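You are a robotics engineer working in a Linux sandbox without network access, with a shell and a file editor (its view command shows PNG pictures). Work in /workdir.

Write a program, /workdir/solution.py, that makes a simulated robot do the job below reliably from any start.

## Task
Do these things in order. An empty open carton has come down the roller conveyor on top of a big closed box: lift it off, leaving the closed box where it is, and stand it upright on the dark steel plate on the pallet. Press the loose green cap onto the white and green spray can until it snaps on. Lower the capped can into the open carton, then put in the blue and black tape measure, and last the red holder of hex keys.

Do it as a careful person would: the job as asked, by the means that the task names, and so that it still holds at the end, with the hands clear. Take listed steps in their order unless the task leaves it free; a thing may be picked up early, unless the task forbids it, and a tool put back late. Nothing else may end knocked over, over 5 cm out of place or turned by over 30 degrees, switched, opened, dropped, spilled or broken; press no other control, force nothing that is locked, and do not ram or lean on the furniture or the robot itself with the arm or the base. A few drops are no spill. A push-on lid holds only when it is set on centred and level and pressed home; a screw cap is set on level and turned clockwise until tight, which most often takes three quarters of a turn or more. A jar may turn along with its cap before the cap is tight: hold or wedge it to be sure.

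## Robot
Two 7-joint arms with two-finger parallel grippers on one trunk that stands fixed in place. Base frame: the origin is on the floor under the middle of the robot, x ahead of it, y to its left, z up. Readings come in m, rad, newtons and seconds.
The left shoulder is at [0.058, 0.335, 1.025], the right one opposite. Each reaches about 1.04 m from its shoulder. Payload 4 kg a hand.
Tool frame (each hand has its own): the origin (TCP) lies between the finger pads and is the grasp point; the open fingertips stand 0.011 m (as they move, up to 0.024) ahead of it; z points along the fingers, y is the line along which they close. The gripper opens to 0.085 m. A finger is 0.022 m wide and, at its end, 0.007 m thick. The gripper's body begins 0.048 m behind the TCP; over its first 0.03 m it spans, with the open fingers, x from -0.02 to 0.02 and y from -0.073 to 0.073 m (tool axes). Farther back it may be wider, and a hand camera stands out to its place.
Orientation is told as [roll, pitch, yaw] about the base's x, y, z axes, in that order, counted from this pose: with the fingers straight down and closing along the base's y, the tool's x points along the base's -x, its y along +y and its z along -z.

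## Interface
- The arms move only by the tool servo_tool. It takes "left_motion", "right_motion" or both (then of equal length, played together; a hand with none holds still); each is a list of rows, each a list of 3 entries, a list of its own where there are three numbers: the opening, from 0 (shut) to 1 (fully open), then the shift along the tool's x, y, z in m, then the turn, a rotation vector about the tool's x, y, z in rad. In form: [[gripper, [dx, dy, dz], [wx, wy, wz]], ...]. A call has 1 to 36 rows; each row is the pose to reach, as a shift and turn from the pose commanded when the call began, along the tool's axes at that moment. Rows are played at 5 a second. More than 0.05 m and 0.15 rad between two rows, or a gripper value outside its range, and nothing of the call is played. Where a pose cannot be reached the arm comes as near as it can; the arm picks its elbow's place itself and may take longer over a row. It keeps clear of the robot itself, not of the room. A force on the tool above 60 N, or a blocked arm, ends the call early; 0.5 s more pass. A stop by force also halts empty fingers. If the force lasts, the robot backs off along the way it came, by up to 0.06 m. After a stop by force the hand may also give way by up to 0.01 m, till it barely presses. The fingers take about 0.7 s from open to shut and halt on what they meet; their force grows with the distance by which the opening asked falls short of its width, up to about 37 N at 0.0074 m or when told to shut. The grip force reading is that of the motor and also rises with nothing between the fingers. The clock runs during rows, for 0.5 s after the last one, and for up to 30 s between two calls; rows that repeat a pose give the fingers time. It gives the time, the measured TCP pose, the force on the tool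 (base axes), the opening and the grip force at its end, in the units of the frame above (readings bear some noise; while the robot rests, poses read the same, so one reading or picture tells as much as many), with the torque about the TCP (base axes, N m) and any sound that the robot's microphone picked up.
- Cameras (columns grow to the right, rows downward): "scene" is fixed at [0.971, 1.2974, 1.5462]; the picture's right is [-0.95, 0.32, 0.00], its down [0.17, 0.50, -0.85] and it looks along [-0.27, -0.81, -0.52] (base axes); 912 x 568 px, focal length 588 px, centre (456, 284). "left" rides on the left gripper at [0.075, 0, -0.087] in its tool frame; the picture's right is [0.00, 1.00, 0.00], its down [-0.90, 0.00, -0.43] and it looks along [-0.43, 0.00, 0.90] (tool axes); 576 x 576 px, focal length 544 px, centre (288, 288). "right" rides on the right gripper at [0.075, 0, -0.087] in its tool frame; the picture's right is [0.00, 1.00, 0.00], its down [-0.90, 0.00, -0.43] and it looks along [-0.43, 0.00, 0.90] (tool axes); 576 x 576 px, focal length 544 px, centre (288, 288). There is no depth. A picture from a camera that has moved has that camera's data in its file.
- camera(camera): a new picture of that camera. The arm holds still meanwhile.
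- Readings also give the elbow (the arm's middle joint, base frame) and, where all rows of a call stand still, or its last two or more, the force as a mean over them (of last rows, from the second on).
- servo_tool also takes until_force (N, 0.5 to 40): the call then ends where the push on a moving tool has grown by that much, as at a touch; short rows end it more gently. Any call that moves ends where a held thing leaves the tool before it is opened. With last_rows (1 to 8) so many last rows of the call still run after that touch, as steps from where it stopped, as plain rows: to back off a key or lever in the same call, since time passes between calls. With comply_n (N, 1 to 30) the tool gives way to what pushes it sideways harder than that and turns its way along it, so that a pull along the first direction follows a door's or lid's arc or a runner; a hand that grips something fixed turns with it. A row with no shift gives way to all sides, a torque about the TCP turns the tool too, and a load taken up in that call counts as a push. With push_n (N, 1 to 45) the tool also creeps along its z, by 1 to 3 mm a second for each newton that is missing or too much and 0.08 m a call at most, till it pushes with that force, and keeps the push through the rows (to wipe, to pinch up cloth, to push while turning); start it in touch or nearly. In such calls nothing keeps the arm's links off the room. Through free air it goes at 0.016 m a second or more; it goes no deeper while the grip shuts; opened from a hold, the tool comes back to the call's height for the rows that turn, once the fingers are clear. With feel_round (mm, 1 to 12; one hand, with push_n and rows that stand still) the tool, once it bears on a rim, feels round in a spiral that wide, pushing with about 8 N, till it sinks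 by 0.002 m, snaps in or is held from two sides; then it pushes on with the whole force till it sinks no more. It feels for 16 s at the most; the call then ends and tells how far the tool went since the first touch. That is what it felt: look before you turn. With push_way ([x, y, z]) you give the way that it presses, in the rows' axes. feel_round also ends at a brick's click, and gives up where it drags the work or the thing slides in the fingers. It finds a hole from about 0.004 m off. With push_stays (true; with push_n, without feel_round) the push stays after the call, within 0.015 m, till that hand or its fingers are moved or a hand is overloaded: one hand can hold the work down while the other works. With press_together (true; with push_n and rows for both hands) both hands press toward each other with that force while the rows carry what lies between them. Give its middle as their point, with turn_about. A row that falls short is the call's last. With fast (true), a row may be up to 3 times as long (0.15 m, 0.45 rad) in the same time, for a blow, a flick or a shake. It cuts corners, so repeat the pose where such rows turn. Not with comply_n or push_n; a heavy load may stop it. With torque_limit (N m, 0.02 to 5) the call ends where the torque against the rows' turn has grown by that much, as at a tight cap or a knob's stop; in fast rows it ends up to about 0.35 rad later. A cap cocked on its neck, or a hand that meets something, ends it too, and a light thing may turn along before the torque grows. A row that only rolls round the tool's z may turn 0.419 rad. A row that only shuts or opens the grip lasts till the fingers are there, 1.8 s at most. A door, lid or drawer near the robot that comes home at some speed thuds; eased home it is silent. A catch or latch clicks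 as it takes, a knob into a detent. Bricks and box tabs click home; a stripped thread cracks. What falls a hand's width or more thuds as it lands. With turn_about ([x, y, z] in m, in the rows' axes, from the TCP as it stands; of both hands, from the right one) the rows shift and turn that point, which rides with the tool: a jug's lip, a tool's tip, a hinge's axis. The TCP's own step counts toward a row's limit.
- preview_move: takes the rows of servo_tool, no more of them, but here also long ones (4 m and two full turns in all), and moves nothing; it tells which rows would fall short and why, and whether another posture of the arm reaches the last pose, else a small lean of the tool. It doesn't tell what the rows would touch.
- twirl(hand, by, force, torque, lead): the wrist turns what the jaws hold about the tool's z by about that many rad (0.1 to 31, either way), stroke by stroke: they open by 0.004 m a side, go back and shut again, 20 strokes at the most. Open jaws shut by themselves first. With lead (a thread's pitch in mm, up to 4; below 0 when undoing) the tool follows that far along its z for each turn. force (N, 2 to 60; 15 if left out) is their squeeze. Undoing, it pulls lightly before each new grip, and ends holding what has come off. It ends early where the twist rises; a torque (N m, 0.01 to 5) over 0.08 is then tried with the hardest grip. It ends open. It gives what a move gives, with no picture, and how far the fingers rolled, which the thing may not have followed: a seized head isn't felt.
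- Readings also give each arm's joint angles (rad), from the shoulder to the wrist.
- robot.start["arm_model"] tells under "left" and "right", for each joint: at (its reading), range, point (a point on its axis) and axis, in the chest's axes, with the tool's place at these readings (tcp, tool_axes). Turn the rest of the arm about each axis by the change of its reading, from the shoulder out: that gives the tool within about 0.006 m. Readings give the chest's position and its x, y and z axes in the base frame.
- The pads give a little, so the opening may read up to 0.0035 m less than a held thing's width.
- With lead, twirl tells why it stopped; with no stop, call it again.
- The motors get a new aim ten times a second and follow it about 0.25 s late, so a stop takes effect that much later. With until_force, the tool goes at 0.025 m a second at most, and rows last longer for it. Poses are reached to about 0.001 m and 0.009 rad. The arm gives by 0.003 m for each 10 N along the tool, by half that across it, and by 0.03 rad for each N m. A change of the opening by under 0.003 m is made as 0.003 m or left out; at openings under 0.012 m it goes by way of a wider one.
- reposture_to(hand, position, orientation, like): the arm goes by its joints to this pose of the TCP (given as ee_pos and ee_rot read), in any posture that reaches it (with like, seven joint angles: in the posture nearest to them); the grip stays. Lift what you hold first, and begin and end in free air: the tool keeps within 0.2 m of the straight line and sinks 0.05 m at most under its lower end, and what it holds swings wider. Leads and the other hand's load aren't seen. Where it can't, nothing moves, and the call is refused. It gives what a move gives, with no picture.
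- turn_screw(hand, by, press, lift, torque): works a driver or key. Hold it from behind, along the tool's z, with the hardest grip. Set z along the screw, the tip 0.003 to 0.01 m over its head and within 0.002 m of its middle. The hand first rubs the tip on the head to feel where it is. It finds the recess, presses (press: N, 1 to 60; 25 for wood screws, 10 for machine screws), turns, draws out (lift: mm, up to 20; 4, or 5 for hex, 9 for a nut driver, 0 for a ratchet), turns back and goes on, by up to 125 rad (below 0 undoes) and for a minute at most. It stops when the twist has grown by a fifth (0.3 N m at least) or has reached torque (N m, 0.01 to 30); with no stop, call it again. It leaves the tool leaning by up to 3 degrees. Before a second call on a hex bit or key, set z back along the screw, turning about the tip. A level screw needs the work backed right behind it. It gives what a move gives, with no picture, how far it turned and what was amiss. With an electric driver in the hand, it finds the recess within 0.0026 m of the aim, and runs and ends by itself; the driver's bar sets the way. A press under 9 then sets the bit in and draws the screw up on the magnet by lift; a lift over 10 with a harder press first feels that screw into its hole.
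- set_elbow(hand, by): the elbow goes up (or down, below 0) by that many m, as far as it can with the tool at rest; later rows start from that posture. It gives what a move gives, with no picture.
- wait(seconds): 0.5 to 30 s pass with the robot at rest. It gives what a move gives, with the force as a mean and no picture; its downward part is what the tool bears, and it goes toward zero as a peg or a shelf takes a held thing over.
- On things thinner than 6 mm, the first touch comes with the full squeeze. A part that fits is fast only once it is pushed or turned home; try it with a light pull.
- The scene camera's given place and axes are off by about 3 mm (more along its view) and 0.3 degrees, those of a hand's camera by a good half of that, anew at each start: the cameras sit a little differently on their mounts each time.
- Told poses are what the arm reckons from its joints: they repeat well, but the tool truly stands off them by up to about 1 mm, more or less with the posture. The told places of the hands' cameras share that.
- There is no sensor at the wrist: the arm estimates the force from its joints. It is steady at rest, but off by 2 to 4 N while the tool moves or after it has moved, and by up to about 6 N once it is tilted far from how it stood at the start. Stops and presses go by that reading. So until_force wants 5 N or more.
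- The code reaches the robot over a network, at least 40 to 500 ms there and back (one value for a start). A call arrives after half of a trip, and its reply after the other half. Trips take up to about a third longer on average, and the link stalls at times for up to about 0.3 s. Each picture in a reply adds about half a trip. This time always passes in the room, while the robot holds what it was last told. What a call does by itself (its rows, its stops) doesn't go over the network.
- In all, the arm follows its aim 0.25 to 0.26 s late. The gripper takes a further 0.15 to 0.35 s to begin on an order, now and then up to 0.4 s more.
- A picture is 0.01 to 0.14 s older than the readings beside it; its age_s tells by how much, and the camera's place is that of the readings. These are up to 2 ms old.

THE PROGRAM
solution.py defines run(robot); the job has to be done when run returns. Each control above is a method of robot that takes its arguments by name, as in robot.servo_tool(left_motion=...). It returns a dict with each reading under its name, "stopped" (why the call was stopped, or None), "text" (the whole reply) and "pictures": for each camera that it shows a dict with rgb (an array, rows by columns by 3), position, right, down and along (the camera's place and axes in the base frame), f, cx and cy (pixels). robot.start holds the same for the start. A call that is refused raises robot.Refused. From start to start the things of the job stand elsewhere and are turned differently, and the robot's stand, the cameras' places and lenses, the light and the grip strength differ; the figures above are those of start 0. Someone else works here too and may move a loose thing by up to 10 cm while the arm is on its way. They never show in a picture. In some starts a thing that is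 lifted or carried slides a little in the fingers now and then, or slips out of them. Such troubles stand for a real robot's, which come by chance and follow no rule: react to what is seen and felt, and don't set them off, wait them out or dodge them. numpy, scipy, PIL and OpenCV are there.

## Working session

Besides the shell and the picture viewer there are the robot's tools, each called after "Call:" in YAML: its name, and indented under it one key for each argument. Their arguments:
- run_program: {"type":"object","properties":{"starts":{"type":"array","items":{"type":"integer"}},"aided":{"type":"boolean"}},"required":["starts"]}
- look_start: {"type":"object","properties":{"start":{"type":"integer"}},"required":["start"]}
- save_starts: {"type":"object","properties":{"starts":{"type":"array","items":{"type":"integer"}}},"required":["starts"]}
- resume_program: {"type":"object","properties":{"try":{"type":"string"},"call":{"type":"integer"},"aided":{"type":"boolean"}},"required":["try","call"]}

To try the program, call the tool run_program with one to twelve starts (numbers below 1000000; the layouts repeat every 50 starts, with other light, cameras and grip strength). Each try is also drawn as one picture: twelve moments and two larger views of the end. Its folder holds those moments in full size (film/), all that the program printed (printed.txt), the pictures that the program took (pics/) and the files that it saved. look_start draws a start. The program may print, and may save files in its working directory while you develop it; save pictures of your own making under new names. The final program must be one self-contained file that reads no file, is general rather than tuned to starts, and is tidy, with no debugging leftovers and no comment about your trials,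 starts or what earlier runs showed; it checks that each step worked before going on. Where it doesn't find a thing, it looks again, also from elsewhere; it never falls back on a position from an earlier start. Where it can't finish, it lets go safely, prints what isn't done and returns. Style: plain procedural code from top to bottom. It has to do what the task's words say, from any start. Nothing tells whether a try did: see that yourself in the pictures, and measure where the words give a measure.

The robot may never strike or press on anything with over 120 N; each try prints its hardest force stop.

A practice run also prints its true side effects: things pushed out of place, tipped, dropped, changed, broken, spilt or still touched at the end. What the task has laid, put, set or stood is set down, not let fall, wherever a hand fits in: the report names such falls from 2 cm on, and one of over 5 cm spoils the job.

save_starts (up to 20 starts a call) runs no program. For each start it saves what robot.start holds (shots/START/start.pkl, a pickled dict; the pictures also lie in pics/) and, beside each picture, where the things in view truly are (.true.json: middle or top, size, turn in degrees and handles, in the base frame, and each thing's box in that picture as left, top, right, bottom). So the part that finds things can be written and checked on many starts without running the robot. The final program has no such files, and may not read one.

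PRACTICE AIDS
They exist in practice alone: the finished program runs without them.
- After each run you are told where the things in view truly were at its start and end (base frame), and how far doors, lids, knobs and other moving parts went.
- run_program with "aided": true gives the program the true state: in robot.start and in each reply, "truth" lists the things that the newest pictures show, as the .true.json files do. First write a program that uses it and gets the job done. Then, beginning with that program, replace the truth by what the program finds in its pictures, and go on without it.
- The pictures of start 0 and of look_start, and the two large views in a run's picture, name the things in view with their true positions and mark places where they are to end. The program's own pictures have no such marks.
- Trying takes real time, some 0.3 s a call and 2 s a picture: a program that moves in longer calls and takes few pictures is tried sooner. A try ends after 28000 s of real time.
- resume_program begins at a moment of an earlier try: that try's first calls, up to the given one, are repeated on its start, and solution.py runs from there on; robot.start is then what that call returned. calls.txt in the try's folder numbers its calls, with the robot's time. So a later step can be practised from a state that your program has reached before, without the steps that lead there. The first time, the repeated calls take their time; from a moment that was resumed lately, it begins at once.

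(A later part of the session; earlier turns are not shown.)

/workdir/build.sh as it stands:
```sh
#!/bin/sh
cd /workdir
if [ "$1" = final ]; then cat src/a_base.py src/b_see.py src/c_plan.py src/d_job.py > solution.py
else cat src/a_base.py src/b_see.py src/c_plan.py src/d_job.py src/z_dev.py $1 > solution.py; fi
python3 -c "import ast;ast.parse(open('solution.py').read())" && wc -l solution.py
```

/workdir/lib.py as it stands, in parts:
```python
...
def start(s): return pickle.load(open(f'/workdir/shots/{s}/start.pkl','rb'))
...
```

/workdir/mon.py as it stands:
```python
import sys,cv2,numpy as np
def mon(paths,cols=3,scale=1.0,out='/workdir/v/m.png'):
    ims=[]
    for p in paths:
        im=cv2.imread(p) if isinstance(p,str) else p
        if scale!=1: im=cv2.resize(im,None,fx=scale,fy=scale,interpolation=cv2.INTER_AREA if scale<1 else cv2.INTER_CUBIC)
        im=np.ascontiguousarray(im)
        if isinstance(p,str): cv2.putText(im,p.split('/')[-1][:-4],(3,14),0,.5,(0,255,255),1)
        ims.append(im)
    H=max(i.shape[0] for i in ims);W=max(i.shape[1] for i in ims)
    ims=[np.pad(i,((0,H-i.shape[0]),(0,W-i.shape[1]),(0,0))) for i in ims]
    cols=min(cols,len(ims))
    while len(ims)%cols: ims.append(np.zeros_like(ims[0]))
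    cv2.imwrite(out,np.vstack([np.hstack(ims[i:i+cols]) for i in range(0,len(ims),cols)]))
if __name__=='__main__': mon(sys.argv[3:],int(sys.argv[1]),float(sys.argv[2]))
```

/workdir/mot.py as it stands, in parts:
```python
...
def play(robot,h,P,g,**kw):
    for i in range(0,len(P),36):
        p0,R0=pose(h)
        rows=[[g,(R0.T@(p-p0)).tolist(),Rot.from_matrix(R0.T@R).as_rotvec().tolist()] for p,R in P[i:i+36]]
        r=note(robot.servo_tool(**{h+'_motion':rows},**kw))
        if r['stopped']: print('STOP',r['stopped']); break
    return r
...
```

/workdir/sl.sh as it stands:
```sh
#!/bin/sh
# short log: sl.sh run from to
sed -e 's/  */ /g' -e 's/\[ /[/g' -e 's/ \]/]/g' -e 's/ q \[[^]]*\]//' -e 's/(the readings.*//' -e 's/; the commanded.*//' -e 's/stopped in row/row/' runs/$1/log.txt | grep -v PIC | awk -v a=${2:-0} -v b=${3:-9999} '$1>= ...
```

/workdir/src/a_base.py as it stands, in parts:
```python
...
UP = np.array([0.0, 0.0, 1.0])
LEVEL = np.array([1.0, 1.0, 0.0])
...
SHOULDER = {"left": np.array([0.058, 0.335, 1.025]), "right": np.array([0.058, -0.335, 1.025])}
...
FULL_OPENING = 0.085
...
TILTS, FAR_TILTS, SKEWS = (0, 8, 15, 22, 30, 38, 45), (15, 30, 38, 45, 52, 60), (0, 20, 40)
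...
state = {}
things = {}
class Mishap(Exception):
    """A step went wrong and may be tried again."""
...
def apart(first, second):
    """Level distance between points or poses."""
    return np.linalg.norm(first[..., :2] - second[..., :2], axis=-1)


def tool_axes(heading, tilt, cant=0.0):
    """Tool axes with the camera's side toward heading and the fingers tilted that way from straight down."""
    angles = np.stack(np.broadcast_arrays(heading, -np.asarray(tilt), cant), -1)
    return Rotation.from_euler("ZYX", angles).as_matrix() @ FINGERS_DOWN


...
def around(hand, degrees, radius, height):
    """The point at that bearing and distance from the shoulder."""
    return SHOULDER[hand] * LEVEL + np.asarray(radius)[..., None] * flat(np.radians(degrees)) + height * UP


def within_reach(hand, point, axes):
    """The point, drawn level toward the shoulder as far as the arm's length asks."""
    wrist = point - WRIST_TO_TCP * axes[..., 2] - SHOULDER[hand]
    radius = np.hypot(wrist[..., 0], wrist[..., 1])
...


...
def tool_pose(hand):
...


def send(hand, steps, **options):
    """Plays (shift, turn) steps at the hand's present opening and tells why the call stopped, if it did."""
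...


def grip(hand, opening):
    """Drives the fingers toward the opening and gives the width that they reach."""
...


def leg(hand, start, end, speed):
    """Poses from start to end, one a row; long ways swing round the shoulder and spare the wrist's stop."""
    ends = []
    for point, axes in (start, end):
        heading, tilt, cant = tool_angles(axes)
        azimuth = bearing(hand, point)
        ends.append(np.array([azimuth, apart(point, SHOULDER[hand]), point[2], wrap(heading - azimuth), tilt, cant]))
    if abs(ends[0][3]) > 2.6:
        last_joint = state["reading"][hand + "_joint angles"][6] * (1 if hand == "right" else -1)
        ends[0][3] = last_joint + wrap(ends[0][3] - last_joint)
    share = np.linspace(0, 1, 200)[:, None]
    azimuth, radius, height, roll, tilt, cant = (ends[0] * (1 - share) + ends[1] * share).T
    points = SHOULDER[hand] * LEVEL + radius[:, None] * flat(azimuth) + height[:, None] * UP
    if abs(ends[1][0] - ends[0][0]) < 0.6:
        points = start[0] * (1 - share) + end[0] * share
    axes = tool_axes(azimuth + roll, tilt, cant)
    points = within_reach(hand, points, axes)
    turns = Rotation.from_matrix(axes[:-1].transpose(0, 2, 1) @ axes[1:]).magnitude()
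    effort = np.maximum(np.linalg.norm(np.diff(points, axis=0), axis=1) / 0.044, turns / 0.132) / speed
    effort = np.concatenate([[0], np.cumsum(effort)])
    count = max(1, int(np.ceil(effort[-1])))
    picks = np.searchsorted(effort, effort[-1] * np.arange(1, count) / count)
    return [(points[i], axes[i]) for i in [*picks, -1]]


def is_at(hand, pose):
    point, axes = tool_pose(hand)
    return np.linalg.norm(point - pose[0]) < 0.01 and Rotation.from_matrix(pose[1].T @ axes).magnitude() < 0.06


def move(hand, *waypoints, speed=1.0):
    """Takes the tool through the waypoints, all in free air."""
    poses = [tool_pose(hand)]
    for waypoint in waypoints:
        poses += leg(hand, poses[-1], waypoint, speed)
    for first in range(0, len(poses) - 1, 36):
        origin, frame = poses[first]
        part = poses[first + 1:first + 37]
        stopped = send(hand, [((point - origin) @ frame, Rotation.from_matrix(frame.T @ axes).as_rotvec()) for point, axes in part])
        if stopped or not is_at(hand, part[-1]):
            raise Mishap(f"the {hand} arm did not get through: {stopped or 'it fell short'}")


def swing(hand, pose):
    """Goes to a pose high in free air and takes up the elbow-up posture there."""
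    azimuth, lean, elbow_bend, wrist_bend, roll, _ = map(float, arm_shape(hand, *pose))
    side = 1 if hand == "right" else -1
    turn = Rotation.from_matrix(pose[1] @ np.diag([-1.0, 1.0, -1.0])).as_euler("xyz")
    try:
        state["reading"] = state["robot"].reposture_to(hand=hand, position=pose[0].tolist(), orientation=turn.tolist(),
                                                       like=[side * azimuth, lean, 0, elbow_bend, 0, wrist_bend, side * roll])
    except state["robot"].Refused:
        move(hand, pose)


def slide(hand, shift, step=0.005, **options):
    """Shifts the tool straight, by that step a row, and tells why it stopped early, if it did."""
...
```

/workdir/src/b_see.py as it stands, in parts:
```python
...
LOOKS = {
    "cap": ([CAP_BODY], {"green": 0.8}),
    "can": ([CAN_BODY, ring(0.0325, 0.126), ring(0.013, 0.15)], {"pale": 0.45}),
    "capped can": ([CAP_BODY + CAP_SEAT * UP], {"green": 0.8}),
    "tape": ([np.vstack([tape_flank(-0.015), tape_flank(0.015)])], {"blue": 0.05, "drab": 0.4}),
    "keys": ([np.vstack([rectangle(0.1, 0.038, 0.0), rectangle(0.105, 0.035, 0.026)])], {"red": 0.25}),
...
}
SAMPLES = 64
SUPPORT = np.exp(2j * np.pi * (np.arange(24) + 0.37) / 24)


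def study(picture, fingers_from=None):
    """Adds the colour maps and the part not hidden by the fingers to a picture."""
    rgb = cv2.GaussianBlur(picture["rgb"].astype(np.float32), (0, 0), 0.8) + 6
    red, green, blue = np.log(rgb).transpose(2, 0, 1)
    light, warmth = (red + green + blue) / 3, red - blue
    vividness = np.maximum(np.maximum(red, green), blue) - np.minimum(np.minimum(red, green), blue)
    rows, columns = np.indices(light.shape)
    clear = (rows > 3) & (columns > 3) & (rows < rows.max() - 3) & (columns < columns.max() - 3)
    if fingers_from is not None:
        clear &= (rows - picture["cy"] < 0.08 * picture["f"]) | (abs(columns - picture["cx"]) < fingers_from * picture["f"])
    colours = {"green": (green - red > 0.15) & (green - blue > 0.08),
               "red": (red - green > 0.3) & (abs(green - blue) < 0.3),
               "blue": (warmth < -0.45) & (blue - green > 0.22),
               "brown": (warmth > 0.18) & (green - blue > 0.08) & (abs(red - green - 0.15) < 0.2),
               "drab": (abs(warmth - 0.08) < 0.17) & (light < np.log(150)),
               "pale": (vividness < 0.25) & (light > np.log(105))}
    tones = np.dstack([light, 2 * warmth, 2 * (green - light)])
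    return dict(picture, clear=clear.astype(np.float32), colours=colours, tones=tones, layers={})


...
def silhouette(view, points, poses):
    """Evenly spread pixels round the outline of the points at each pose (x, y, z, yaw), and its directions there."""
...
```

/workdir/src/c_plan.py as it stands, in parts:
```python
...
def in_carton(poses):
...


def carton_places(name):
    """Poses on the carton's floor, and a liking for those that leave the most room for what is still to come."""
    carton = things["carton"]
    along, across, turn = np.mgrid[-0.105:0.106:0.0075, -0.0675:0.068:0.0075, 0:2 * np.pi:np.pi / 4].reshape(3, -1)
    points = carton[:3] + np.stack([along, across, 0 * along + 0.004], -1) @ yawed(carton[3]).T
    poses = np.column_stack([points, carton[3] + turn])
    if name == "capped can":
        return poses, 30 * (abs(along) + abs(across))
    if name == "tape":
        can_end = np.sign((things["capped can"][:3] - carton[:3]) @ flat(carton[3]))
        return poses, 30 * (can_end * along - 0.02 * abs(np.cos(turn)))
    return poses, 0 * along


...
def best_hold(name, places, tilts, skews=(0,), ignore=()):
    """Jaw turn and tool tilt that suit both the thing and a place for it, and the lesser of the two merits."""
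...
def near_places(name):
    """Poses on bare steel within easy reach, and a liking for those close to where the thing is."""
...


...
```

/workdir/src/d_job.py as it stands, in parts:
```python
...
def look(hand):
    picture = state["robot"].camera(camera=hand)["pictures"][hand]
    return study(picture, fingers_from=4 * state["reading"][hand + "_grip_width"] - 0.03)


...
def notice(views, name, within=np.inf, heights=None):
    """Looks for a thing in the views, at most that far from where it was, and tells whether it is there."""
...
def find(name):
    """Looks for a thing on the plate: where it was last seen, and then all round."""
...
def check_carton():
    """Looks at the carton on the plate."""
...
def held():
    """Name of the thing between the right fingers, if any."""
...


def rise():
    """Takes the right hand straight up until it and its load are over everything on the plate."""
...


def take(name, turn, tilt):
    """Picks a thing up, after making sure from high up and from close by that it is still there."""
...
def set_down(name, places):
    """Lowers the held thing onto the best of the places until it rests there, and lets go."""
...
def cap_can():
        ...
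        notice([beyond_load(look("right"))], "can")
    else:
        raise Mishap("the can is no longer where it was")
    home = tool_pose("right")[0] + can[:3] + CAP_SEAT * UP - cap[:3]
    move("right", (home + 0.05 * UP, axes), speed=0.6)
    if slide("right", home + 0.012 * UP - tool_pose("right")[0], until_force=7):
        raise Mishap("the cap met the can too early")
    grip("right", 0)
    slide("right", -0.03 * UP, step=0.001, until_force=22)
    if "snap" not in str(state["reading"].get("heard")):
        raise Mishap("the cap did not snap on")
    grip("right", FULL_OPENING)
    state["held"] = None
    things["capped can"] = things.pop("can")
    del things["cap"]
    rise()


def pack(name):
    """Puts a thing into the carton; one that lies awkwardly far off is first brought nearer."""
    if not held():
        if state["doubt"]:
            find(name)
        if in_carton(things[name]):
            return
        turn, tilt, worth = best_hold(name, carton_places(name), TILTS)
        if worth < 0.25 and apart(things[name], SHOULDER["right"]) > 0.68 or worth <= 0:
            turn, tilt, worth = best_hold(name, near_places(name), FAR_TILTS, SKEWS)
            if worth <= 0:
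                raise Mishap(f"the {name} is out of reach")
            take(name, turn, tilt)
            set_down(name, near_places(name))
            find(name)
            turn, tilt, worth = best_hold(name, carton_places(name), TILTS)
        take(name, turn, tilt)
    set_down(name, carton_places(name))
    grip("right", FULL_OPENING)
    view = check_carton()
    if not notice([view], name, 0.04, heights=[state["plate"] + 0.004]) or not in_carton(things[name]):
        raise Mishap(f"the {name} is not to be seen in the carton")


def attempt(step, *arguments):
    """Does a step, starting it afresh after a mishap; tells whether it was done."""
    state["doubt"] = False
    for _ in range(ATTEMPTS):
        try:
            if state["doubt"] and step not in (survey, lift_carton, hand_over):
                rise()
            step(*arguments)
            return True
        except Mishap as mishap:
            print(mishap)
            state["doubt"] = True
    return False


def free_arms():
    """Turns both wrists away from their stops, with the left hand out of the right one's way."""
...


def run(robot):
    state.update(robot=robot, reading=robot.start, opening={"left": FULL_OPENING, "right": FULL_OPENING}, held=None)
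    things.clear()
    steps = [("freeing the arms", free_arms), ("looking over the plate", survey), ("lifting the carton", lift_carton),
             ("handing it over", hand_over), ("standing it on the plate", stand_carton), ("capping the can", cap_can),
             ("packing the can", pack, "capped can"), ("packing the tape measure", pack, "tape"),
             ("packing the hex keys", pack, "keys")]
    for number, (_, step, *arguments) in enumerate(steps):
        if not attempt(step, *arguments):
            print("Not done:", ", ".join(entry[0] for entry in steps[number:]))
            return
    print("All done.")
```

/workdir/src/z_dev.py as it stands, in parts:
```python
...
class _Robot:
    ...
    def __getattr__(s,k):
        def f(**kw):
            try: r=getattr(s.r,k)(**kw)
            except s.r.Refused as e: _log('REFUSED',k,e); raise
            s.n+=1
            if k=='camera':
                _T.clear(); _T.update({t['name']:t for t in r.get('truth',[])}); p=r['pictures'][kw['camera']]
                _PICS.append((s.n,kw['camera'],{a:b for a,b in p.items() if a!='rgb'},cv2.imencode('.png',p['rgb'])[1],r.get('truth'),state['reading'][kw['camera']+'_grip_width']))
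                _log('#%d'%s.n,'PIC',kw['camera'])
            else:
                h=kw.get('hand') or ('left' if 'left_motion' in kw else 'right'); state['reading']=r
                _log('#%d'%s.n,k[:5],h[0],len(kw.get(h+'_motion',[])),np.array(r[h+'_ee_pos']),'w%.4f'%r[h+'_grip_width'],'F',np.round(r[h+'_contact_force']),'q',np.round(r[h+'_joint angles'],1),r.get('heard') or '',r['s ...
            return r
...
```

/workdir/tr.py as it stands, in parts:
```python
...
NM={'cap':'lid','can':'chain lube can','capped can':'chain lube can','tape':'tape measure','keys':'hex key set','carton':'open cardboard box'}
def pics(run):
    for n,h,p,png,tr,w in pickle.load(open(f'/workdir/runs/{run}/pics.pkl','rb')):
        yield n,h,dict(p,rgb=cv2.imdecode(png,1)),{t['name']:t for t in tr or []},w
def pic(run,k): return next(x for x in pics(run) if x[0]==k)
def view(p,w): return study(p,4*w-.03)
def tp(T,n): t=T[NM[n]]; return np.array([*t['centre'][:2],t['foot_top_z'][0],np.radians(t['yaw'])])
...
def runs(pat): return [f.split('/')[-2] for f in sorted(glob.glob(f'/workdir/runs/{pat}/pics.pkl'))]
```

```bash
cd /workdir && ls runs/014_start32 runs/014_start32/film; sed -n 80,95p runs/014_start32/calls.txt | cut -c1-200; ./sl.sh 014_start32 178 260 150 | head -40; cat runs/014_start32/printed.txt
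```

```text
runs/014_start32:
calls.txt
film
film.png
log.txt
pics
pics.pkl
printed.txt
solution.py

runs/014_start32/film:
00_0s.png
01_16s.png
02_29s.png
03_51s.png
04_63s.png
05_80s.png
06_91s.png
07_112s.png
08_126s.png
09_156s.png
10_179s.png
11_205s.png
80 184.1 s servo_tool
81 188.2 s servo_tool
82 188.5 s camera
83 190.6 s servo_tool
84 190.9 s camera
85 192.3 s servo_tool
86 196.3 s servo_tool
87 197.7 s servo_tool
88 199.1 s servo_tool
89 201.6 s servo_tool
90 202.7 s servo_tool
91 204.5 s servo_tool
 178.1 #76 servo r 9 [0.632 -0.458 1.096] w0.0800 F [0. 1. 0.] 
 179.2 #77 servo r 1 [0.632 -0.459 1.096] w0.0848 F [1. 1. 2.] 
 180.8 #78 servo r 4 [0.64 -0.504 1.241] w0.0848 F [2. 0. 1.] 
 180.8 detect carton 0.46 [0.686 -0.518 0.741 1.56] err [-8.8 1.9 12.6] yaw 0 tilt 0
 180.8 detect capped can 0.63 [0.632 -0.457 0.729 0.] err [-3.1 0.9 -5.3] yaw -0 tilt 0
 180.8 STEP pack tape
 180.8 hold tape turn 0 tilt 0 worth -1.00
 180.8 hold tape turn 0 tilt 60 worth 1.00
 184.1 #80 servo r 1 [0.64 -0.503 1.241] w0.0660 F [2. 0. 1.] 
 188.2 #81 servo r 16 [0.847 0.05 0.976] w0.0660 F [-1. -3. -2.] 
 188.2 refit tape 0.59 [0.917 0.092 0.725 0.556] err [-2.1 -0.5 -3.3] yaw 1 tilt 1
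 190.6 #83 servo r 4 [0.862 0.058 0.806] w0.0660 F [-3. -2. -2.] 
 190.6 refit tape 0.50 [0.917 0.092 0.725 0.545] err [-1.7 -1.1 -3.3] yaw 0 tilt 1
 192.3 #85 servo r 1 [0.862 0.058 0.808] w0.0660 F [-2. -2. -2.] 
 196.3 #86 servo r 16 [0.918 0.091 0.77] w0.0660 F [-2. -4. 0.] 
 197.7 #87 servo r 1 [0.918 0.092 0.77] w0.0320 F [-2. -4. 1.] 
 199.1 #88 servo r 3 [0.914 0.09 0.8] w0.0320 F [-2. -3. -6.] 
 199.1 MISHAP the right arm did not get through: it fell short
 201.6 #89 servo r 6 [0.908 0.088 0.899] w0.0320 F [-1. -1. -4.] row 6 (right hand): the arm was blocked
 201.6 MISHAP the right arm did not get through: row 6 (right hand): the arm was blocked
 202.7 #90 servo r 3 [0.899 0.084 0.845] w0.0320 F [0. -4. 1.] row 2 (right hand): the arm was blocked
 202.7 MISHAP the right arm did not get through: row 2 (right hand): the arm was blocked
 204.5 #91 servo r 5 [0.897 0.085 0.986] w0.0320 F [-2. -0. 1.] 
 204.5 MISHAP no room for the tape
the right arm did not get through: it fell short
the right arm did not get through: stopped in row 6 (right hand): the arm was blocked; the commanded pose is now the measured one
the right arm did not get through: stopped in row 2 (right hand): the arm was blocked; the commanded pose is now the measured one
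no room for the tape
Not done: packing the tape measure, packing the hex keys
```

```bash
cd /workdir && grep -E "#8[3-9]|#9[01]" runs/014_start32/log.txt | sed -e 's/  */ /g' | cut -c1-140; python3 -c "
from PIL import Image
im=Image.open('runs/014_start32/film/11_205s.png'); print(im.size)"
```

```text
 190.6 #83 servo r 4 [0.862 0.058 0.806] w0.0660 F [-3. -2. -2.] q [ 0.3 1.2 -0.2 1.1 0.3 -0.2 -0.1] 
 190.6 #84 PIC right
 192.3 #85 servo r 1 [0.862 0.058 0.808] w0.0660 F [-2. -2. -2.] q [ 0.3 1.2 -0.1 1.1 0.3 -0.2 -0.1] 
 196.3 #86 servo r 16 [0.918 0.091 0.77 ] w0.0660 F [-2. -4. 0.] q [ 0.3 1.5 -0.3 0.7 0.4 0. -0.1] 
 197.7 #87 servo r 1 [0.918 0.092 0.77 ] w0.0320 F [-2. -4. 1.] q [ 0.3 1.5 -0.3 0.7 0.4 0. -0.1] 
 199.1 #88 servo r 3 [0.914 0.09 0.8 ] w0.0320 F [-2. -3. -6.] q [ 0.3 1.4 -0.3 0.7 0.4 0.1 -0.1] 
 201.6 #89 servo r 6 [0.908 0.088 0.899] w0.0320 F [-1. -1. -4.] q [ 0.3 1.3 -0.4 0.6 0.4 0.4 -0. ] stopped in row 6 (right hand): the arm w
 202.7 #90 servo r 3 [0.899 0.084 0.845] w0.0320 F [ 0. -4. 1.] q [ 0.3 1.3 -0.4 0.6 0.4 0.4 -0. ] stopped in row 2 (right hand): the arm wa
 204.5 #91 servo r 5 [0.897 0.085 0.986] w0.0320 F [-2. -0. 1.] q [ 0.3 1.2 -0.4 0.5 0.4 0.7 0. ] 
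(640, 400)
```

View /workdir/runs/014_start32/film/11_205s.png

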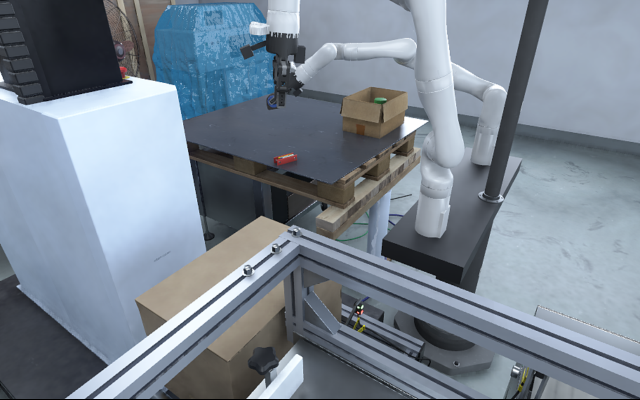

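```bash
cd /workdir && cat > x1.py <<'E'

def run(robot):
    state.update(robot=robot, reading=robot.start, opening={"left": FULL_OPENING, "right": FULL_OPENING}, held=None)
    free_arms()
    for tilt, radius in ((60, 0.96), (60, 0.92), (45, 0.9), (30, 0.83), (0, 0.68)):
        axes = tool_axes(0.0, np.radians(tilt))
        for step in (0.01, 0.03):
            low = within_reach("right", around("right", 0, radius, 0.80), axes)
            try:
                swing("right", (low * LEVEL * 0.9 + UP * 1.0, axes)); move("right", (low, axes), speed=0.5)
            except Mishap as m: print(m)
            p0 = tool_pose("right")[0]
            goal = within_reach("right", low + 0.15 * UP, axes)
            s = slide("right", goal - p0, step=step)
            p1 = tool_pose("right")[0]
            r = state["reading"]
            print(tilt, radius, step, np.round(p0 - low, 3), np.round(p1 - goal, 3), np.round(r["right_joint angles"], 2), np.round(r["right_contact_force"]), (s or "")[:60])
            state["reading"] = robot.wait(seconds=1); print("    ", np.round(tool_pose("right")[0] - goal, 3))
E
cat src/a_base.py src/b_see.py src/c_plan.py src/d_job.py x1.py > solution.py
```

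```text
(no output)
```

Call:
run_program:
  starts: [32]
  aided: true

```text
start 32: the program ran to its end; ended at 114 s after 42 calls; force stops 0; side effects: none; picture: runs/015_start32/film.png
truly, at the start (base frame, m): open cardboard box middle [0.314, 0.89, 0.93], turned -90.0 degrees; steel plate top [1.09, -0.3, 0.728], turned -90.0 degrees; chain lube can middle [0.636, -0.194, 0.809], turned -93.0 degrees; tape measure middle [0.919, 0.093, 0.761], turned -149.0 degrees; hex key set middle [0.808, 0.136, 0.742], turned 69.0 degrees; cardboard box middle [0.317, 0.892, 0.695], turned -90.0 degrees
truly, at the end (base frame, m): open cardboard box middle [0.314, 0.89, 0.93], turned -90.0 degrees; steel plate top [1.09, -0.3, 0.728], turned -90.0 degrees; chain lube can middle [0.636, -0.194, 0.809], turned -93.0 degrees; tape measure middle [0.919, 0.093, 0.761], turned -149.0 degrees; hex key set middle [0.808, 0.136, 0.742], turned 69.0 degrees; cardboard box middle [0.317, 0.892, 0.695], turned -90.0 degrees
60 0.96 0.01 [ 0.001 -0.     0.001] [ 0.     0.    -0.001] [-0.02  1.17 -0.03  0.68  0.03  0.24 -0.  ] [ 1. -2. -2.] 
     [ 0.     0.    -0.001]
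60 0.96 0.03 [-0.001 -0.001  0.001] [-0.     0.001 -0.001] [-0.02  1.17 -0.04  0.67  0.06  0.26 -0.02] [ 2. -3. -1.] 
     [ 0.     0.001 -0.001]
60 0.92 0.01 [-0.001 -0.     0.   ] [ 0.    -0.    -0.001] [-0.03  1.05 -0.04  0.95  0.1   0.1  -0.07] [ 0. -2. -3.] 
     [ 0.     0.    -0.001]
60 0.92 0.03 [ 0.     0.    -0.001] [-0.     0.001  0.   ] [-0.02  1.04 -0.03  0.95  0.12  0.1  -0.09] [ 0. -2. -2.] 
     [-0.  0.  0.]
45 0.9 0.01 [-0.001  0.    -0.   ] [-0.001  0.     0.   ] [-0.02  1.08 -0.03  0.66  0.02  0.62  0.  ] [ 2. -1. -1.] 
     [-0.001  0.    -0.   ]
45 0.9 0.03 [0. 0. 0.] [ 0.     0.    -0.001] [-0.02  1.08 -0.04  0.67  0.03  0.61 -0.  ] [-1. -1. -0.] 
     [-0.     0.    -0.001]
30 0.83 0.01 [ 0.001 -0.     0.001] [-0.001  0.    -0.   ] [-0.01  1.03 -0.    0.62 -0.    0.97  0.01] [ 0. -1. -1.] 
     [-0.001  0.    -0.   ]
30 0.83 0.03 [0.    0.001 0.   ] [-0.001  0.    -0.001] [-0.01  1.03 -0.    0.62  0.    0.97  0.01] [ 1. -1. -1.] 
     [-0.    -0.    -0.001]
0 0.68 0.01 [-0.001 -0.001 -0.   ] [ 0.     0.001 -0.001] [-0.01  1.06  0.    0.42 -0.    1.67  0.01] [-0.  0.  0.] 
     [ 0.     0.001 -0.001]
0 0.68 0.03 [ 0.001 -0.001  0.001] [-0.     0.001 -0.001] [-0.01  1.04  0.    0.45 -0.    1.65  0.01] [ 0.  0. -0.] 
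     [-0.     0.001 -0.001]
```

```bash
cd /workdir && cat > x1.py <<'E'

def run(robot):
    state.update(robot=robot, reading=robot.start, opening={"left": FULL_OPENING, "right": 0}, held=None)
    def show(t):
        r = state["reading"]; print(t, round(r["time"],1), np.round(tool_pose("right")[0], 3), np.round(r["right_joint angles"], 2), np.round(r["right_contact_force"]), np.round(r["right_elbow"],3), (r["stopped"] or "")[:60])
    show("start")
    axes = tool_pose("right")[1]
    rows=[[0, list(map(float,(0.015*k*UP)@axes)), [0,0,0]] for k in range(1,4)]
    print(robot.preview_move(right_motion=rows)["text"][:400])
    slide("right", 0.045 * UP, step=0.015); show("up")
    print(state["reading"]["text"][:500])
    for _ in range(2):
        state["reading"] = robot.wait(seconds=1); show("wait")
    slide("right", 0.045 * UP, step=0.005); show("slow")
    slide("right", 0.09 * UP, step=0.03); show("fast")
    state["reading"] = robot.wait(seconds=1); show("wait")
E
cat src/a_base.py src/b_see.py src/c_plan.py src/d_job.py x1.py > solution.py
```

```text
(no output)
```

Call:
resume_program:
  try: "runs/014_start32"
  call: 87
  aided: true

```text
start 32: the program ran to its end; ended at 209 s after 7 calls; force stops 0; side effects: tape measure is still touched; picture: runs/016_start32/film.png
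truly, at the start (base frame, m): open cardboard box middle [0.314, 0.89, 0.93], turned -90.0 degrees; steel plate top [1.09, -0.3, 0.728], turned -90.0 degrees; chain lube can middle [0.636, -0.194, 0.809], turned -93.0 degrees; tape measure middle [0.919, 0.093, 0.761], turned -149.0 degrees; hex key set middle [0.808, 0.136, 0.742], turned 69.0 degrees; cardboard box middle [0.317, 0.892, 0.695], turned -90.0 degrees
truly, at the end (base frame, m): open cardboard box middle [0.695, -0.52, 0.818], turned 89.0 degrees; steel plate top [1.09, -0.3, 0.728], turned -90.0 degrees; tape measure middle [0.919, 0.093, 0.941], turned -149.0 degrees; hex key set middle [0.808, 0.136, 0.742], turned 69.0 degrees; cardboard box middle [0.317, 0.892, 0.695], turned -90.0 degrees
start 197.7 [0.918 0.092 0.77 ] [ 0.35  1.45 -0.28  0.65  0.39  0.01 -0.07] [-2. -4.  1.] [ 0.455 -0.194  1.076] 
every row is in reach
up 199.3 [0.915 0.091 0.801] [ 0.34  1.39 -0.28  0.7   0.39  0.05 -0.08] [-0. -2. -4.] [ 0.451 -0.197  1.104] 
time: 199.3
left_ee_pos: [0.3848, 0.6587, 1.1982]
left_ee_rot: [0.002, 0.096, -2.361]
left_contact_force: [0.6, 1.1, 0.0]
left_torque: [-0.3, 0.05, -0.1]
left_grip_width: 0.0608
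left_finger_force: 0.1
left_joint angles: [-0.848, 0.314, -0.084, 0.998, 0.024, 1.735, -0.005]
left_elbow: [0.1411, 0.4311, 1.4251]
right_ee_pos: [0.9146, 0.0907, 0.8012]
right_ee_rot: [-0.007, 1.033, -2.607]
right_contact_force: [-0.1, -2.2, -4.3]
right_torque: [0.38, -0.03, 0.08]
right_grip_width: 0.032
right_finger_fo
wait 201.1 [0.918 0.092 0.815] [ 0.34  1.37 -0.28  0.7   0.39  0.05 -0.08] [-2. -3. -2.] [ 0.45  -0.197  1.109] 
wait 202.9 [0.918 0.092 0.814] [ 0.34  1.37 -0.28  0.7   0.39  0.05 -0.08] [-2. -2. -2.] [ 0.45  -0.197  1.109] 
slow 205.5 [0.918 0.092 0.86 ] [ 0.34  1.3  -0.3   0.71  0.38  0.11 -0.07] [-1. -2. -4.] [ 0.444 -0.202  1.139] 
fast 207.1 [0.916 0.091 0.932] [ 0.31  1.22 -0.4   0.68  0.47  0.27 -0.1 ] [-1. -3. -4.] [ 0.436 -0.214  1.174] 
wait 208.8 [0.917 0.092 0.95 ] [ 0.31  1.2  -0.4   0.68  0.47  0.27 -0.1 ] [-1. -1. -2.] [ 0.433 -0.215  1.181]
```

```bash
cd /workdir && cat > x1.py <<'E'

def run(robot):
    state.update(robot=robot, reading=robot.start, opening={"left": FULL_OPENING, "right": 0}, held=None)
    def show(t):
        r = state["reading"]; print(t, round(r["time"],1), np.round(tool_pose("right")[0], 3), np.round(r["right_joint angles"], 2), np.round(r["right_contact_force"]), np.round(r["right_elbow"],3), (r["stopped"] or "")[:60])
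    grip("right",0.07)
    slide("right", 0.045 * UP, step=0.015); show("up empty")
    state["reading"] = robot.wait(seconds=1); show("wait")
    slide("right", 0.12 * UP, step=0.03); show("fast empty")
    state["reading"] = robot.wait(seconds=1); show("wait")
    slide("right", np.array([0.918,0.092,0.77])-tool_pose("right")[0], step=0.01); show("down")
    grip("right",0)
    for step in (0.008,0.011):
        slide("right", 0.15 * UP, step=step); show("loaded %.3f"%step)
        state["reading"] = robot.wait(seconds=1); show("wait")
        slide("right", np.array([0.918,0.092,0.772])-tool_pose("right")[0], step=0.01); show("down")
    move("right",(np.array([0.86,0.058,0.95]),tool_pose("right")[1]),speed=.5); show("back and up")
E
cat src/a_base.py src/b_see.py src/c_plan.py src/d_job.py x1.py > solution.py
```

```text
(no output)
```

Call:
resume_program:
  try: "runs/014_start32"
  call: 87
  aided: true

```text
start 32: the program ran to its end; ended at 235 s after 14 calls; force stops 0; side effects: none; picture: runs/017_start32/film.png
truly, at the start (base frame, m): open cardboard box middle [0.314, 0.89, 0.93], turned -90.0 degrees; steel plate top [1.09, -0.3, 0.728], turned -90.0 degrees; chain lube can middle [0.636, -0.194, 0.809], turned -93.0 degrees; tape measure middle [0.919, 0.093, 0.761], turned -149.0 degrees; hex key set middle [0.808, 0.136, 0.742], turned 69.0 degrees; cardboard box middle [0.317, 0.892, 0.695], turned -90.0 degrees
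truly, at the end (base frame, m): open cardboard box middle [0.695, -0.52, 0.818], turned 89.0 degrees; steel plate top [1.09, -0.3, 0.728], turned -90.0 degrees; tape measure middle [0.918, 0.092, 0.761], turned -148.0 degrees; hex key set middle [0.808, 0.136, 0.742], turned 69.0 degrees; cardboard box middle [0.317, 0.892, 0.695], turned -90.0 degrees
up empty 200.8 [0.918 0.092 0.814] [ 0.34  1.37 -0.28  0.69  0.39  0.05 -0.08] [-2. -2.  0.] [ 0.45  -0.197  1.109] 
wait 202.6 [0.918 0.092 0.815] [ 0.34  1.37 -0.28  0.7   0.39  0.05 -0.08] [-2. -3.  0.] [ 0.45  -0.197  1.11 ] 
fast empty 204.4 [0.917 0.091 0.935] [ 0.33  1.21 -0.34  0.69  0.37  0.23 -0.04] [-2. -1.  0.] [ 0.433 -0.21   1.177] 
wait 206.2 [0.917 0.091 0.935] [ 0.33  1.21 -0.34  0.69  0.37  0.23 -0.04] [-2. -1.  0.] [ 0.433 -0.21   1.177] 
down 210.4 [0.919 0.092 0.771] [ 0.35  1.46 -0.28  0.65  0.37  0.02 -0.05] [-1. -2.  0.] [ 0.455 -0.193  1.075] 
loaded 0.008 216.6 [0.918 0.092 0.92 ] [ 0.32  1.23 -0.37  0.7   0.46  0.22 -0.1 ] [-1. -2. -4.] [ 0.438 -0.211  1.168] 
wait 218.4 [0.918 0.092 0.92 ] [ 0.32  1.23 -0.37  0.69  0.46  0.22 -0.1 ] [-1. -2. -4.] [ 0.438 -0.211  1.168] 
down 222.3 [0.918 0.092 0.772] [ 0.35  1.45 -0.28  0.65  0.45  0.02 -0.12] [-2.  0. -5.] [ 0.455 -0.194  1.077] 
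loaded 0.011 226.3 [0.918 0.092 0.922] [ 0.32  1.23 -0.36  0.69  0.43  0.22 -0.08] [-2. -2. -1.] [ 0.437 -0.21   1.169] stopped in row 14 (right hand): the held thing left the tool
wait 228.1 [0.918 0.092 0.922] [ 0.32  1.23 -0.36  0.69  0.43  0.22 -0.08] [-1. -2. -0.] [ 0.437 -0.21   1.169] 
down 232.6 [0.926 0.097 0.807] [ 0.35  1.42 -0.27  0.66  0.41 -0.01 -0.1 ] [-1. -4.  2.] [ 0.452 -0.193  1.091] stopped in row 16 (right hand): the arm was blocked (hand on
back and up 235.0 [0.86  0.058 0.949] [ 0.33  0.99 -0.18  1.15  0.33 -0.08 -0.14] [-1. -3. -1.] [ 0.395 -0.222  1.256]
```

```bash
cd /workdir
python3 - <<'E'
import re
p='/workdir/src/b_see.py'; s=open(p).read()
s=s.replace('''def study(picture, fingers_from=None):
    """Adds the colour maps and the part not hidden by the fingers to a picture."""
    rgb = cv2.GaussianBlur(picture["rgb"].astype(np.float32), (0, 0), 0.8) + 6
    red, green, blue = np.log(rgb).transpose(2, 0, 1)
''','''def colour_cast(picture):
    """A hand camera's tint, in logs of red, green and blue, read off the faces of the open fingers."""
    rows, columns = (np.indices(picture["rgb"].shape[:2]) - np.array([picture["cy"], picture["cx"]])[:, None, None]) / picture["f"]
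    faces = picture["rgb"][(abs(rows - 0.35) < 0.07) & (abs(abs(columns) - 0.435) < 0.015)]
    tint = np.median(np.log(faces + 6.0), 0)
    return (tint - tint.mean() - FINGER_TINT).astype(np.float32)


def study(picture, cast=0.0, fingers_from=None):
    """Adds the colour maps and the part not hidden by the fingers to a picture."""
    rgb = cv2.GaussianBlur(picture["rgb"].astype(np.float32), (0, 0), 0.8) + 6
    red, green, blue = (np.log(rgb) - cast).transpose(2, 0, 1)
''')
s=s.replace('SAMPLES = 64\n','FINGER_TINT = np.array([-0.06, 0.0, 0.06])\nSAMPLES = 64\n')
open(p,'w').write(s)
p='/workdir/src/d_job.py'; s=open(p).read()
s=s.replace('return study(picture, fingers_from=4','return study(picture, state["cast"][hand], fingers_from=4')
s=s.replace('''    things.clear()
''','''    state["cast"] = {hand: colour_cast(robot.start["pictures"][hand]) for hand in SHOULDER}
    things.clear()
''')
open(p,'w').write(s)
p='/workdir/tr.py'; s=open(p).read()
s=s.replace('''        yield n,h,dict(p,rgb=cv2.imdecode(png,1))''','''        yield n,h,dict(p,rgb=cv2.imdecode(png,1),cast=p.get('cast',None) if 'cast' in p else casts(run)[h])''')
s=s.replace('def pics(run):','''import functools
@functools.lru_cache(None)
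def casts(run):
    S=pickle.load(open('/workdir/shots/%d/start.pkl'%int(run.split('start')[1]),'rb')); return {h:colour_cast(S['pictures'][h]) for h in SHOULDER}
def pics(run):''')
s=s.replace("study(p,4*w-.03)","study(p,p['cast'],4*w-.03)")
open(p,'w').write(s)
p='/workdir/src/z_dev.py'; s=open(p).read()
s=s.replace("{a:b for a,b in p.items() if a!='rgb'}","dict({a:b for a,b in p.items() if a!='rgb'},cast=state['cast'][kw['camera']])")
s=s.replace("'w%.4f'%r[h+'_grip_width'],","'w%.4f/%.0f'%(r[h+'_grip_width'],r[h+'_finger_force']),")
open(p,'w').write(s)
E
cat > t4.py <<'E'
from tr import *
import matplotlib; matplotlib.use('Agg'); import matplotlib.pyplot as plt
D={k:[] for k in('cap','can','tape','keys','carton','all')}
for run in runs('01[34]*'):
    for n,h,p,T,w in pics(run):
        if n>45: break
        L=np.log(cv2.GaussianBlur(p['rgb'].astype(np.float32),(0,0),.8)+6)-p['cast']; v=view(p,w)
        F=np.dstack([L.mean(-1),L[...,0]-L[...,2],L[...,1]-L.mean(-1)])
        D['all'].append(F[::12,::12].reshape(-1,3))
        for k in list(D)[:-1]:
            if NM[k] not in T: continue
            pose=tp(T,k); s=silhouette(v,LOOKS[k][0][0],pose[None])[0][0]
            if min(s.real.min(),s.imag.min())<0 or s.real.max()>575 or s.imag.max()>(400 if k!='carton' else 575): continue
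            m=s.mean(); s=m+.85*(s-m); M=np.zeros((576,576),np.uint8); cv2.fillConvexPoly(M,np.c_[s.real,s.imag].astype(np.int32),1)
            x=F[(M>0)&(v['clear']>0)]
            if len(x): D[k].append(x[np.random.randint(len(x),size=600)])
f,a=plt.subplots(2,6,figsize=(18,6.5))
for i,(k,x) in enumerate(D.items()):
    x=np.vstack(x); a[0,i].hist2d(x[:,1],x[:,2],80,[[-1.2,1.5],[-.6,.7]],norm=matplotlib.colors.LogNorm()); a[0,i].set_title(k+' warmth/green'); a[1,i].hist2d(x[:,1],np.exp(x[:,0]),80,[[-.6,.8],[0,260]],norm=matplotlib.colors.LogNorm()); a[0,i].grid(); a[1,i].grid()
plt.tight_layout(); plt.savefig('v/m.png',dpi=85)
E
python3 t4.py
```

```text
Traceback (most recent call last):
  File "/workdir/t4.py", line 2, in <module>
    import matplotlib; matplotlib.use('Agg'); import matplotlib.pyplot as plt
    ^^^^^^^^^^^^^^^^^
ModuleNotFoundError: No module named 'matplotlib'
```

View /workdir/v/m.png

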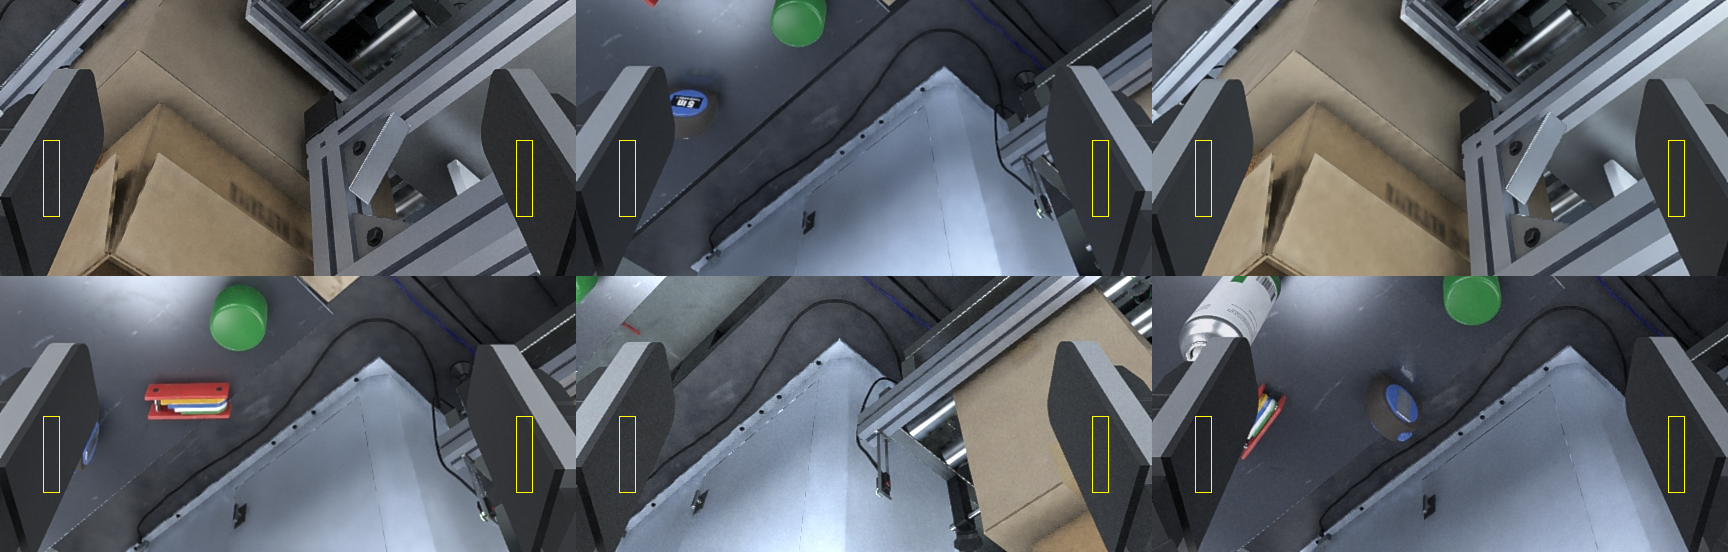

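```bash
cd /workdir && python3 - <<'E'
s=open('t4.py').read()
s=s.replace("import matplotlib; matplotlib.use('Agg'); import matplotlib.pyplot as plt\n","")
s=s[:s.index('f,a=plt')]+'''
def H(x,y,rx,ry,gx,gy,t):
    h=np.histogram2d(y,x,120,[ry,rx])[0][::-1]; im=cv2.applyColorMap((np.log1p(h)/np.log1p(h.max())*255).astype(np.uint8),cv2.COLORMAP_INFERNO); im=cv2.resize(im,(260,260),interpolation=0)
    for g in gx: u=int((g-rx[0])/(rx[1]-rx[0])*260); cv2.line(im,(u,0),(u,260),(90,90,90),1); cv2.putText(im,str(g),(u,255),0,.35,(255,255,255))
    for g in gy: u=260-int((g-ry[0])/(ry[1]-ry[0])*260); cv2.line(im,(0,u),(260,u),(90,90,90),1); cv2.putText(im,str(g),(0,u),0,.35,(255,255,255))
    cv2.putText(im,t,(100,14),0,.5,(255,255,255)); return im
R=[]
for k,x in D.items():
    x=np.vstack(x); R.append(np.vstack([H(x[:,1],x[:,2],[-1.2,1.5],[-.6,.7],[-.5,0,.5,1],[-.25,0,.25,.5],k),H(x[:,1],np.exp(x[:,0]),[-.6,.8],[0,260],[-.4,-.2,0,.2,.4,.6],[50,100,150,200],k)]))
cv2.imwrite('v/m.png',np.hstack(R))
'''
open('t4.py','w').write(s)
E
python3 t4.py
```

```text
(no output)
```

View /workdir/v/m.png

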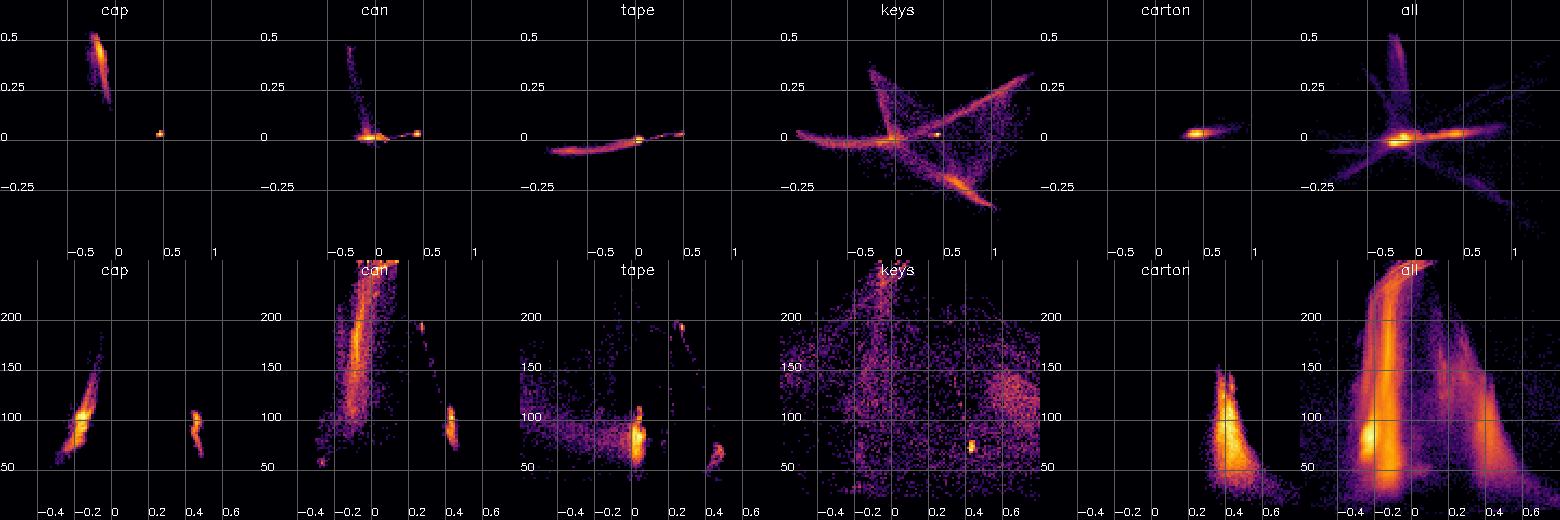

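```bash
cd /workdir && python3 - <<'E'
p='/workdir/src/b_see.py'; s=open(p).read()
s=s.replace('"drab": (abs(warmth - 0.08) < 0.17) & (light < np.log(150))','"drab": (abs(warmth - 0.05) < 0.1) & (light < np.log(150))')
s=s.replace('"brown": (warmth > 0.18)','"brown": (warmth > 0.22)')
open(p,'w').write(s)

p='/workdir/src/a_base.py'; s=open(p).read()
s=s.replace('''    effort = np.maximum(np.linalg.norm(np.diff(points, axis=0), axis=1) / 0.044, turns / 0.132) / speed
''','''    effort = np.maximum(np.linalg.norm(np.diff(points, axis=0), axis=1) / 0.044, turns / 0.132) / speed
    if state["held"]:
        climb = np.interp(apart(points[1:], SHOULDER[hand]), [0.7, 0.85], [0.044, 0.007])
        effort = np.maximum(effort, np.diff(points[:, 2]) / climb)
''')
s=s.replace('''    """Poses from start to end, one a row; long ways swing round the shoulder and spare the wrist's stop."""''',
'''    """Poses from start to end, one a row; long ways swing round the shoulder, and a load rises slowly at arm's length."""''')
old=s[s.index('def move('):s.index('def swing(')]
new='''def play(hand, poses):
    """Plays poses from where the tool is; tells whether it got to the last one."""
    origin, frame = tool_pose(hand)
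    stopped = send(hand, [((point - origin) @ frame, Rotation.from_matrix(frame.T @ axes).as_rotvec()) for point, axes in poses])
    if stopped:
        raise Mishap(f"The {hand} arm {stopped}")
    if not is_at(hand, poses[-1]):
        state["reading"] = state["robot"].wait(seconds=1.5)
    return is_at(hand, poses[-1])


def move(hand, *waypoints, speed=1.0):
    """Takes the tool through the waypoints, all in free air."""
    poses = [tool_pose(hand)]
    for waypoint in waypoints:
        poses += leg(hand, poses[-1], waypoint, speed)
    for first in range(1, len(poses), 35):
        part = poses[first:first + 35]
        lead_in = leg(hand, tool_pose(hand), part[0], 1.1)[:-1]
        if not play(hand, lead_in + part) and not play(hand, leg(hand, tool_pose(hand), part[-1], 0.3)[:36]):
            raise Mishap(f"The {hand} arm fell short")


'''
s=s.replace(old,new)
s=s.replace('''np.linalg.norm(point - pose[0]) < 0.01 and''','''np.linalg.norm(point - pose[0]) < 0.006 and''')
open(p,'w').write(s)

p='/workdir/src/d_job.py'; s=open(p).read()
s=s.replace('''    slide("right", -0.03 * UP, step=0.001, until_force=22)
''','''    slide("right", -0.054 * UP, step=0.0015, until_force=22)
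''')
s=s.replace('''    del things["cap"]
    rise()
''','''    del things["cap"]
''')
s=s.replace('''            if state["doubt"] and step not in (survey, lift_carton, hand_over):
                rise()''','''            if step in (cap_can, pack):
                rise()''')
old=s[s.index('def pack('):s.index('def attempt(')]
new='''def pack(name):
    """Puts a thing into the carton; one that lies awkwardly far off is first brought nearer."""
    if not held():
        if state["doubt"]:
            find(name)
        if in_carton(things[name]):
            return
        turn, tilt, worth = best_hold(name, carton_places(name), TILTS)
        state["fetching"] = worth < 0.25 and apart(things[name], SHOULDER["right"]) > 0.68 or worth <= 0
        if state["fetching"]:
            turn, tilt, worth = best_hold(name, near_places(name), FAR_TILTS, SKEWS)
        if worth <= 0:
            raise Mishap(f"the {name} is out of reach")
        take(name, turn, tilt)
    if state["fetching"]:
        set_down(name, near_places(name))
        find(name)
        turn, tilt, worth = best_hold(name, carton_places(name), TILTS)
        if worth <= 0:
            raise Mishap(f"the {name} is out of reach")
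        state["fetching"] = False
        take(name, turn, tilt)
    set_down(name, carton_places(name))
    grip("right", FULL_OPENING)
    view = check_carton()
    if not notice([view], name, 0.04, heights=[state["plate"] + 0.006]) or not in_carton(things[name]):
        raise Mishap(f"the {name} is not to be seen in the carton")


'''
s=s.replace(old,new)
open(p,'w').write(s)
p='/workdir/src/c_plan.py'; s=open(p).read()
s=s.replace("0 * along + 0.004","0 * along + 0.006")
open(p,'w').write(s)
E
cat tv.py | head -30; ./build.sh
```

```text
import sys,time,glob
from lib import *
exec(open('src/a_base.py').read()+open('src/b_see.py').read())
NM={'cap':'lid','can':'chain lube can','tape':'tape measure','keys':'hex key set','carton':'open cardboard box'}
def logs():
    for f in sorted(glob.glob('runs/01[12]_start*/log.pkl')):
        s=int(f.split('start')[1].split('/')[0])
        if s==44: continue
        yield s,pickle.load(open(f,'rb'))
def tpose(s,n,log=None):
    T=truth(s)
    for _,_,tr in log or []:
        for t in tr: T.setdefault(t['name'],t)
    if NM[n] not in T:
        R,o=room(s); return np.array([*(R@[-.035,-.145,0]+o)[:2],.728,0])
    t=T[NM[n]]; return np.array([*t['centre'][:2],.84 if n=='carton' else .728,np.radians(t['yaw'])])
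def draw(v,n,pose,im=None,col=(0,255,255)):
    im=v['rgb'][:,:,::-1].copy() if im is None else im
    for o in LOOKS[n][0]:
        for p in silhouette(v,o,pose[None])[0][0]:
            if abs(p)<3000: cv2.circle(im,(int(p.real),int(p.imag)),1,col,-1)
    return im
if __name__=='__main__':
    n=sys.argv[1]; miss=[]
    for s,log in logs():
        t=tpose(s,n,log); out=[]
        for tag,p,tr in log:
            v=study(p,.31); px=project(v,t[:3]+SIZES[n][2]/2*UP)
            vis=lookup(v['clear'],silhouette(v,LOOKS[n][0][0],t[None])[0]).mean()
            t0=time.time(); pose,sc=detect(v,n,[.728],lambda f:np.linalg.norm(f[:,:2]-SHOULDER['right'][:2],axis=1)<1.1); dt=time.time()-t0
1044 solution.py
```

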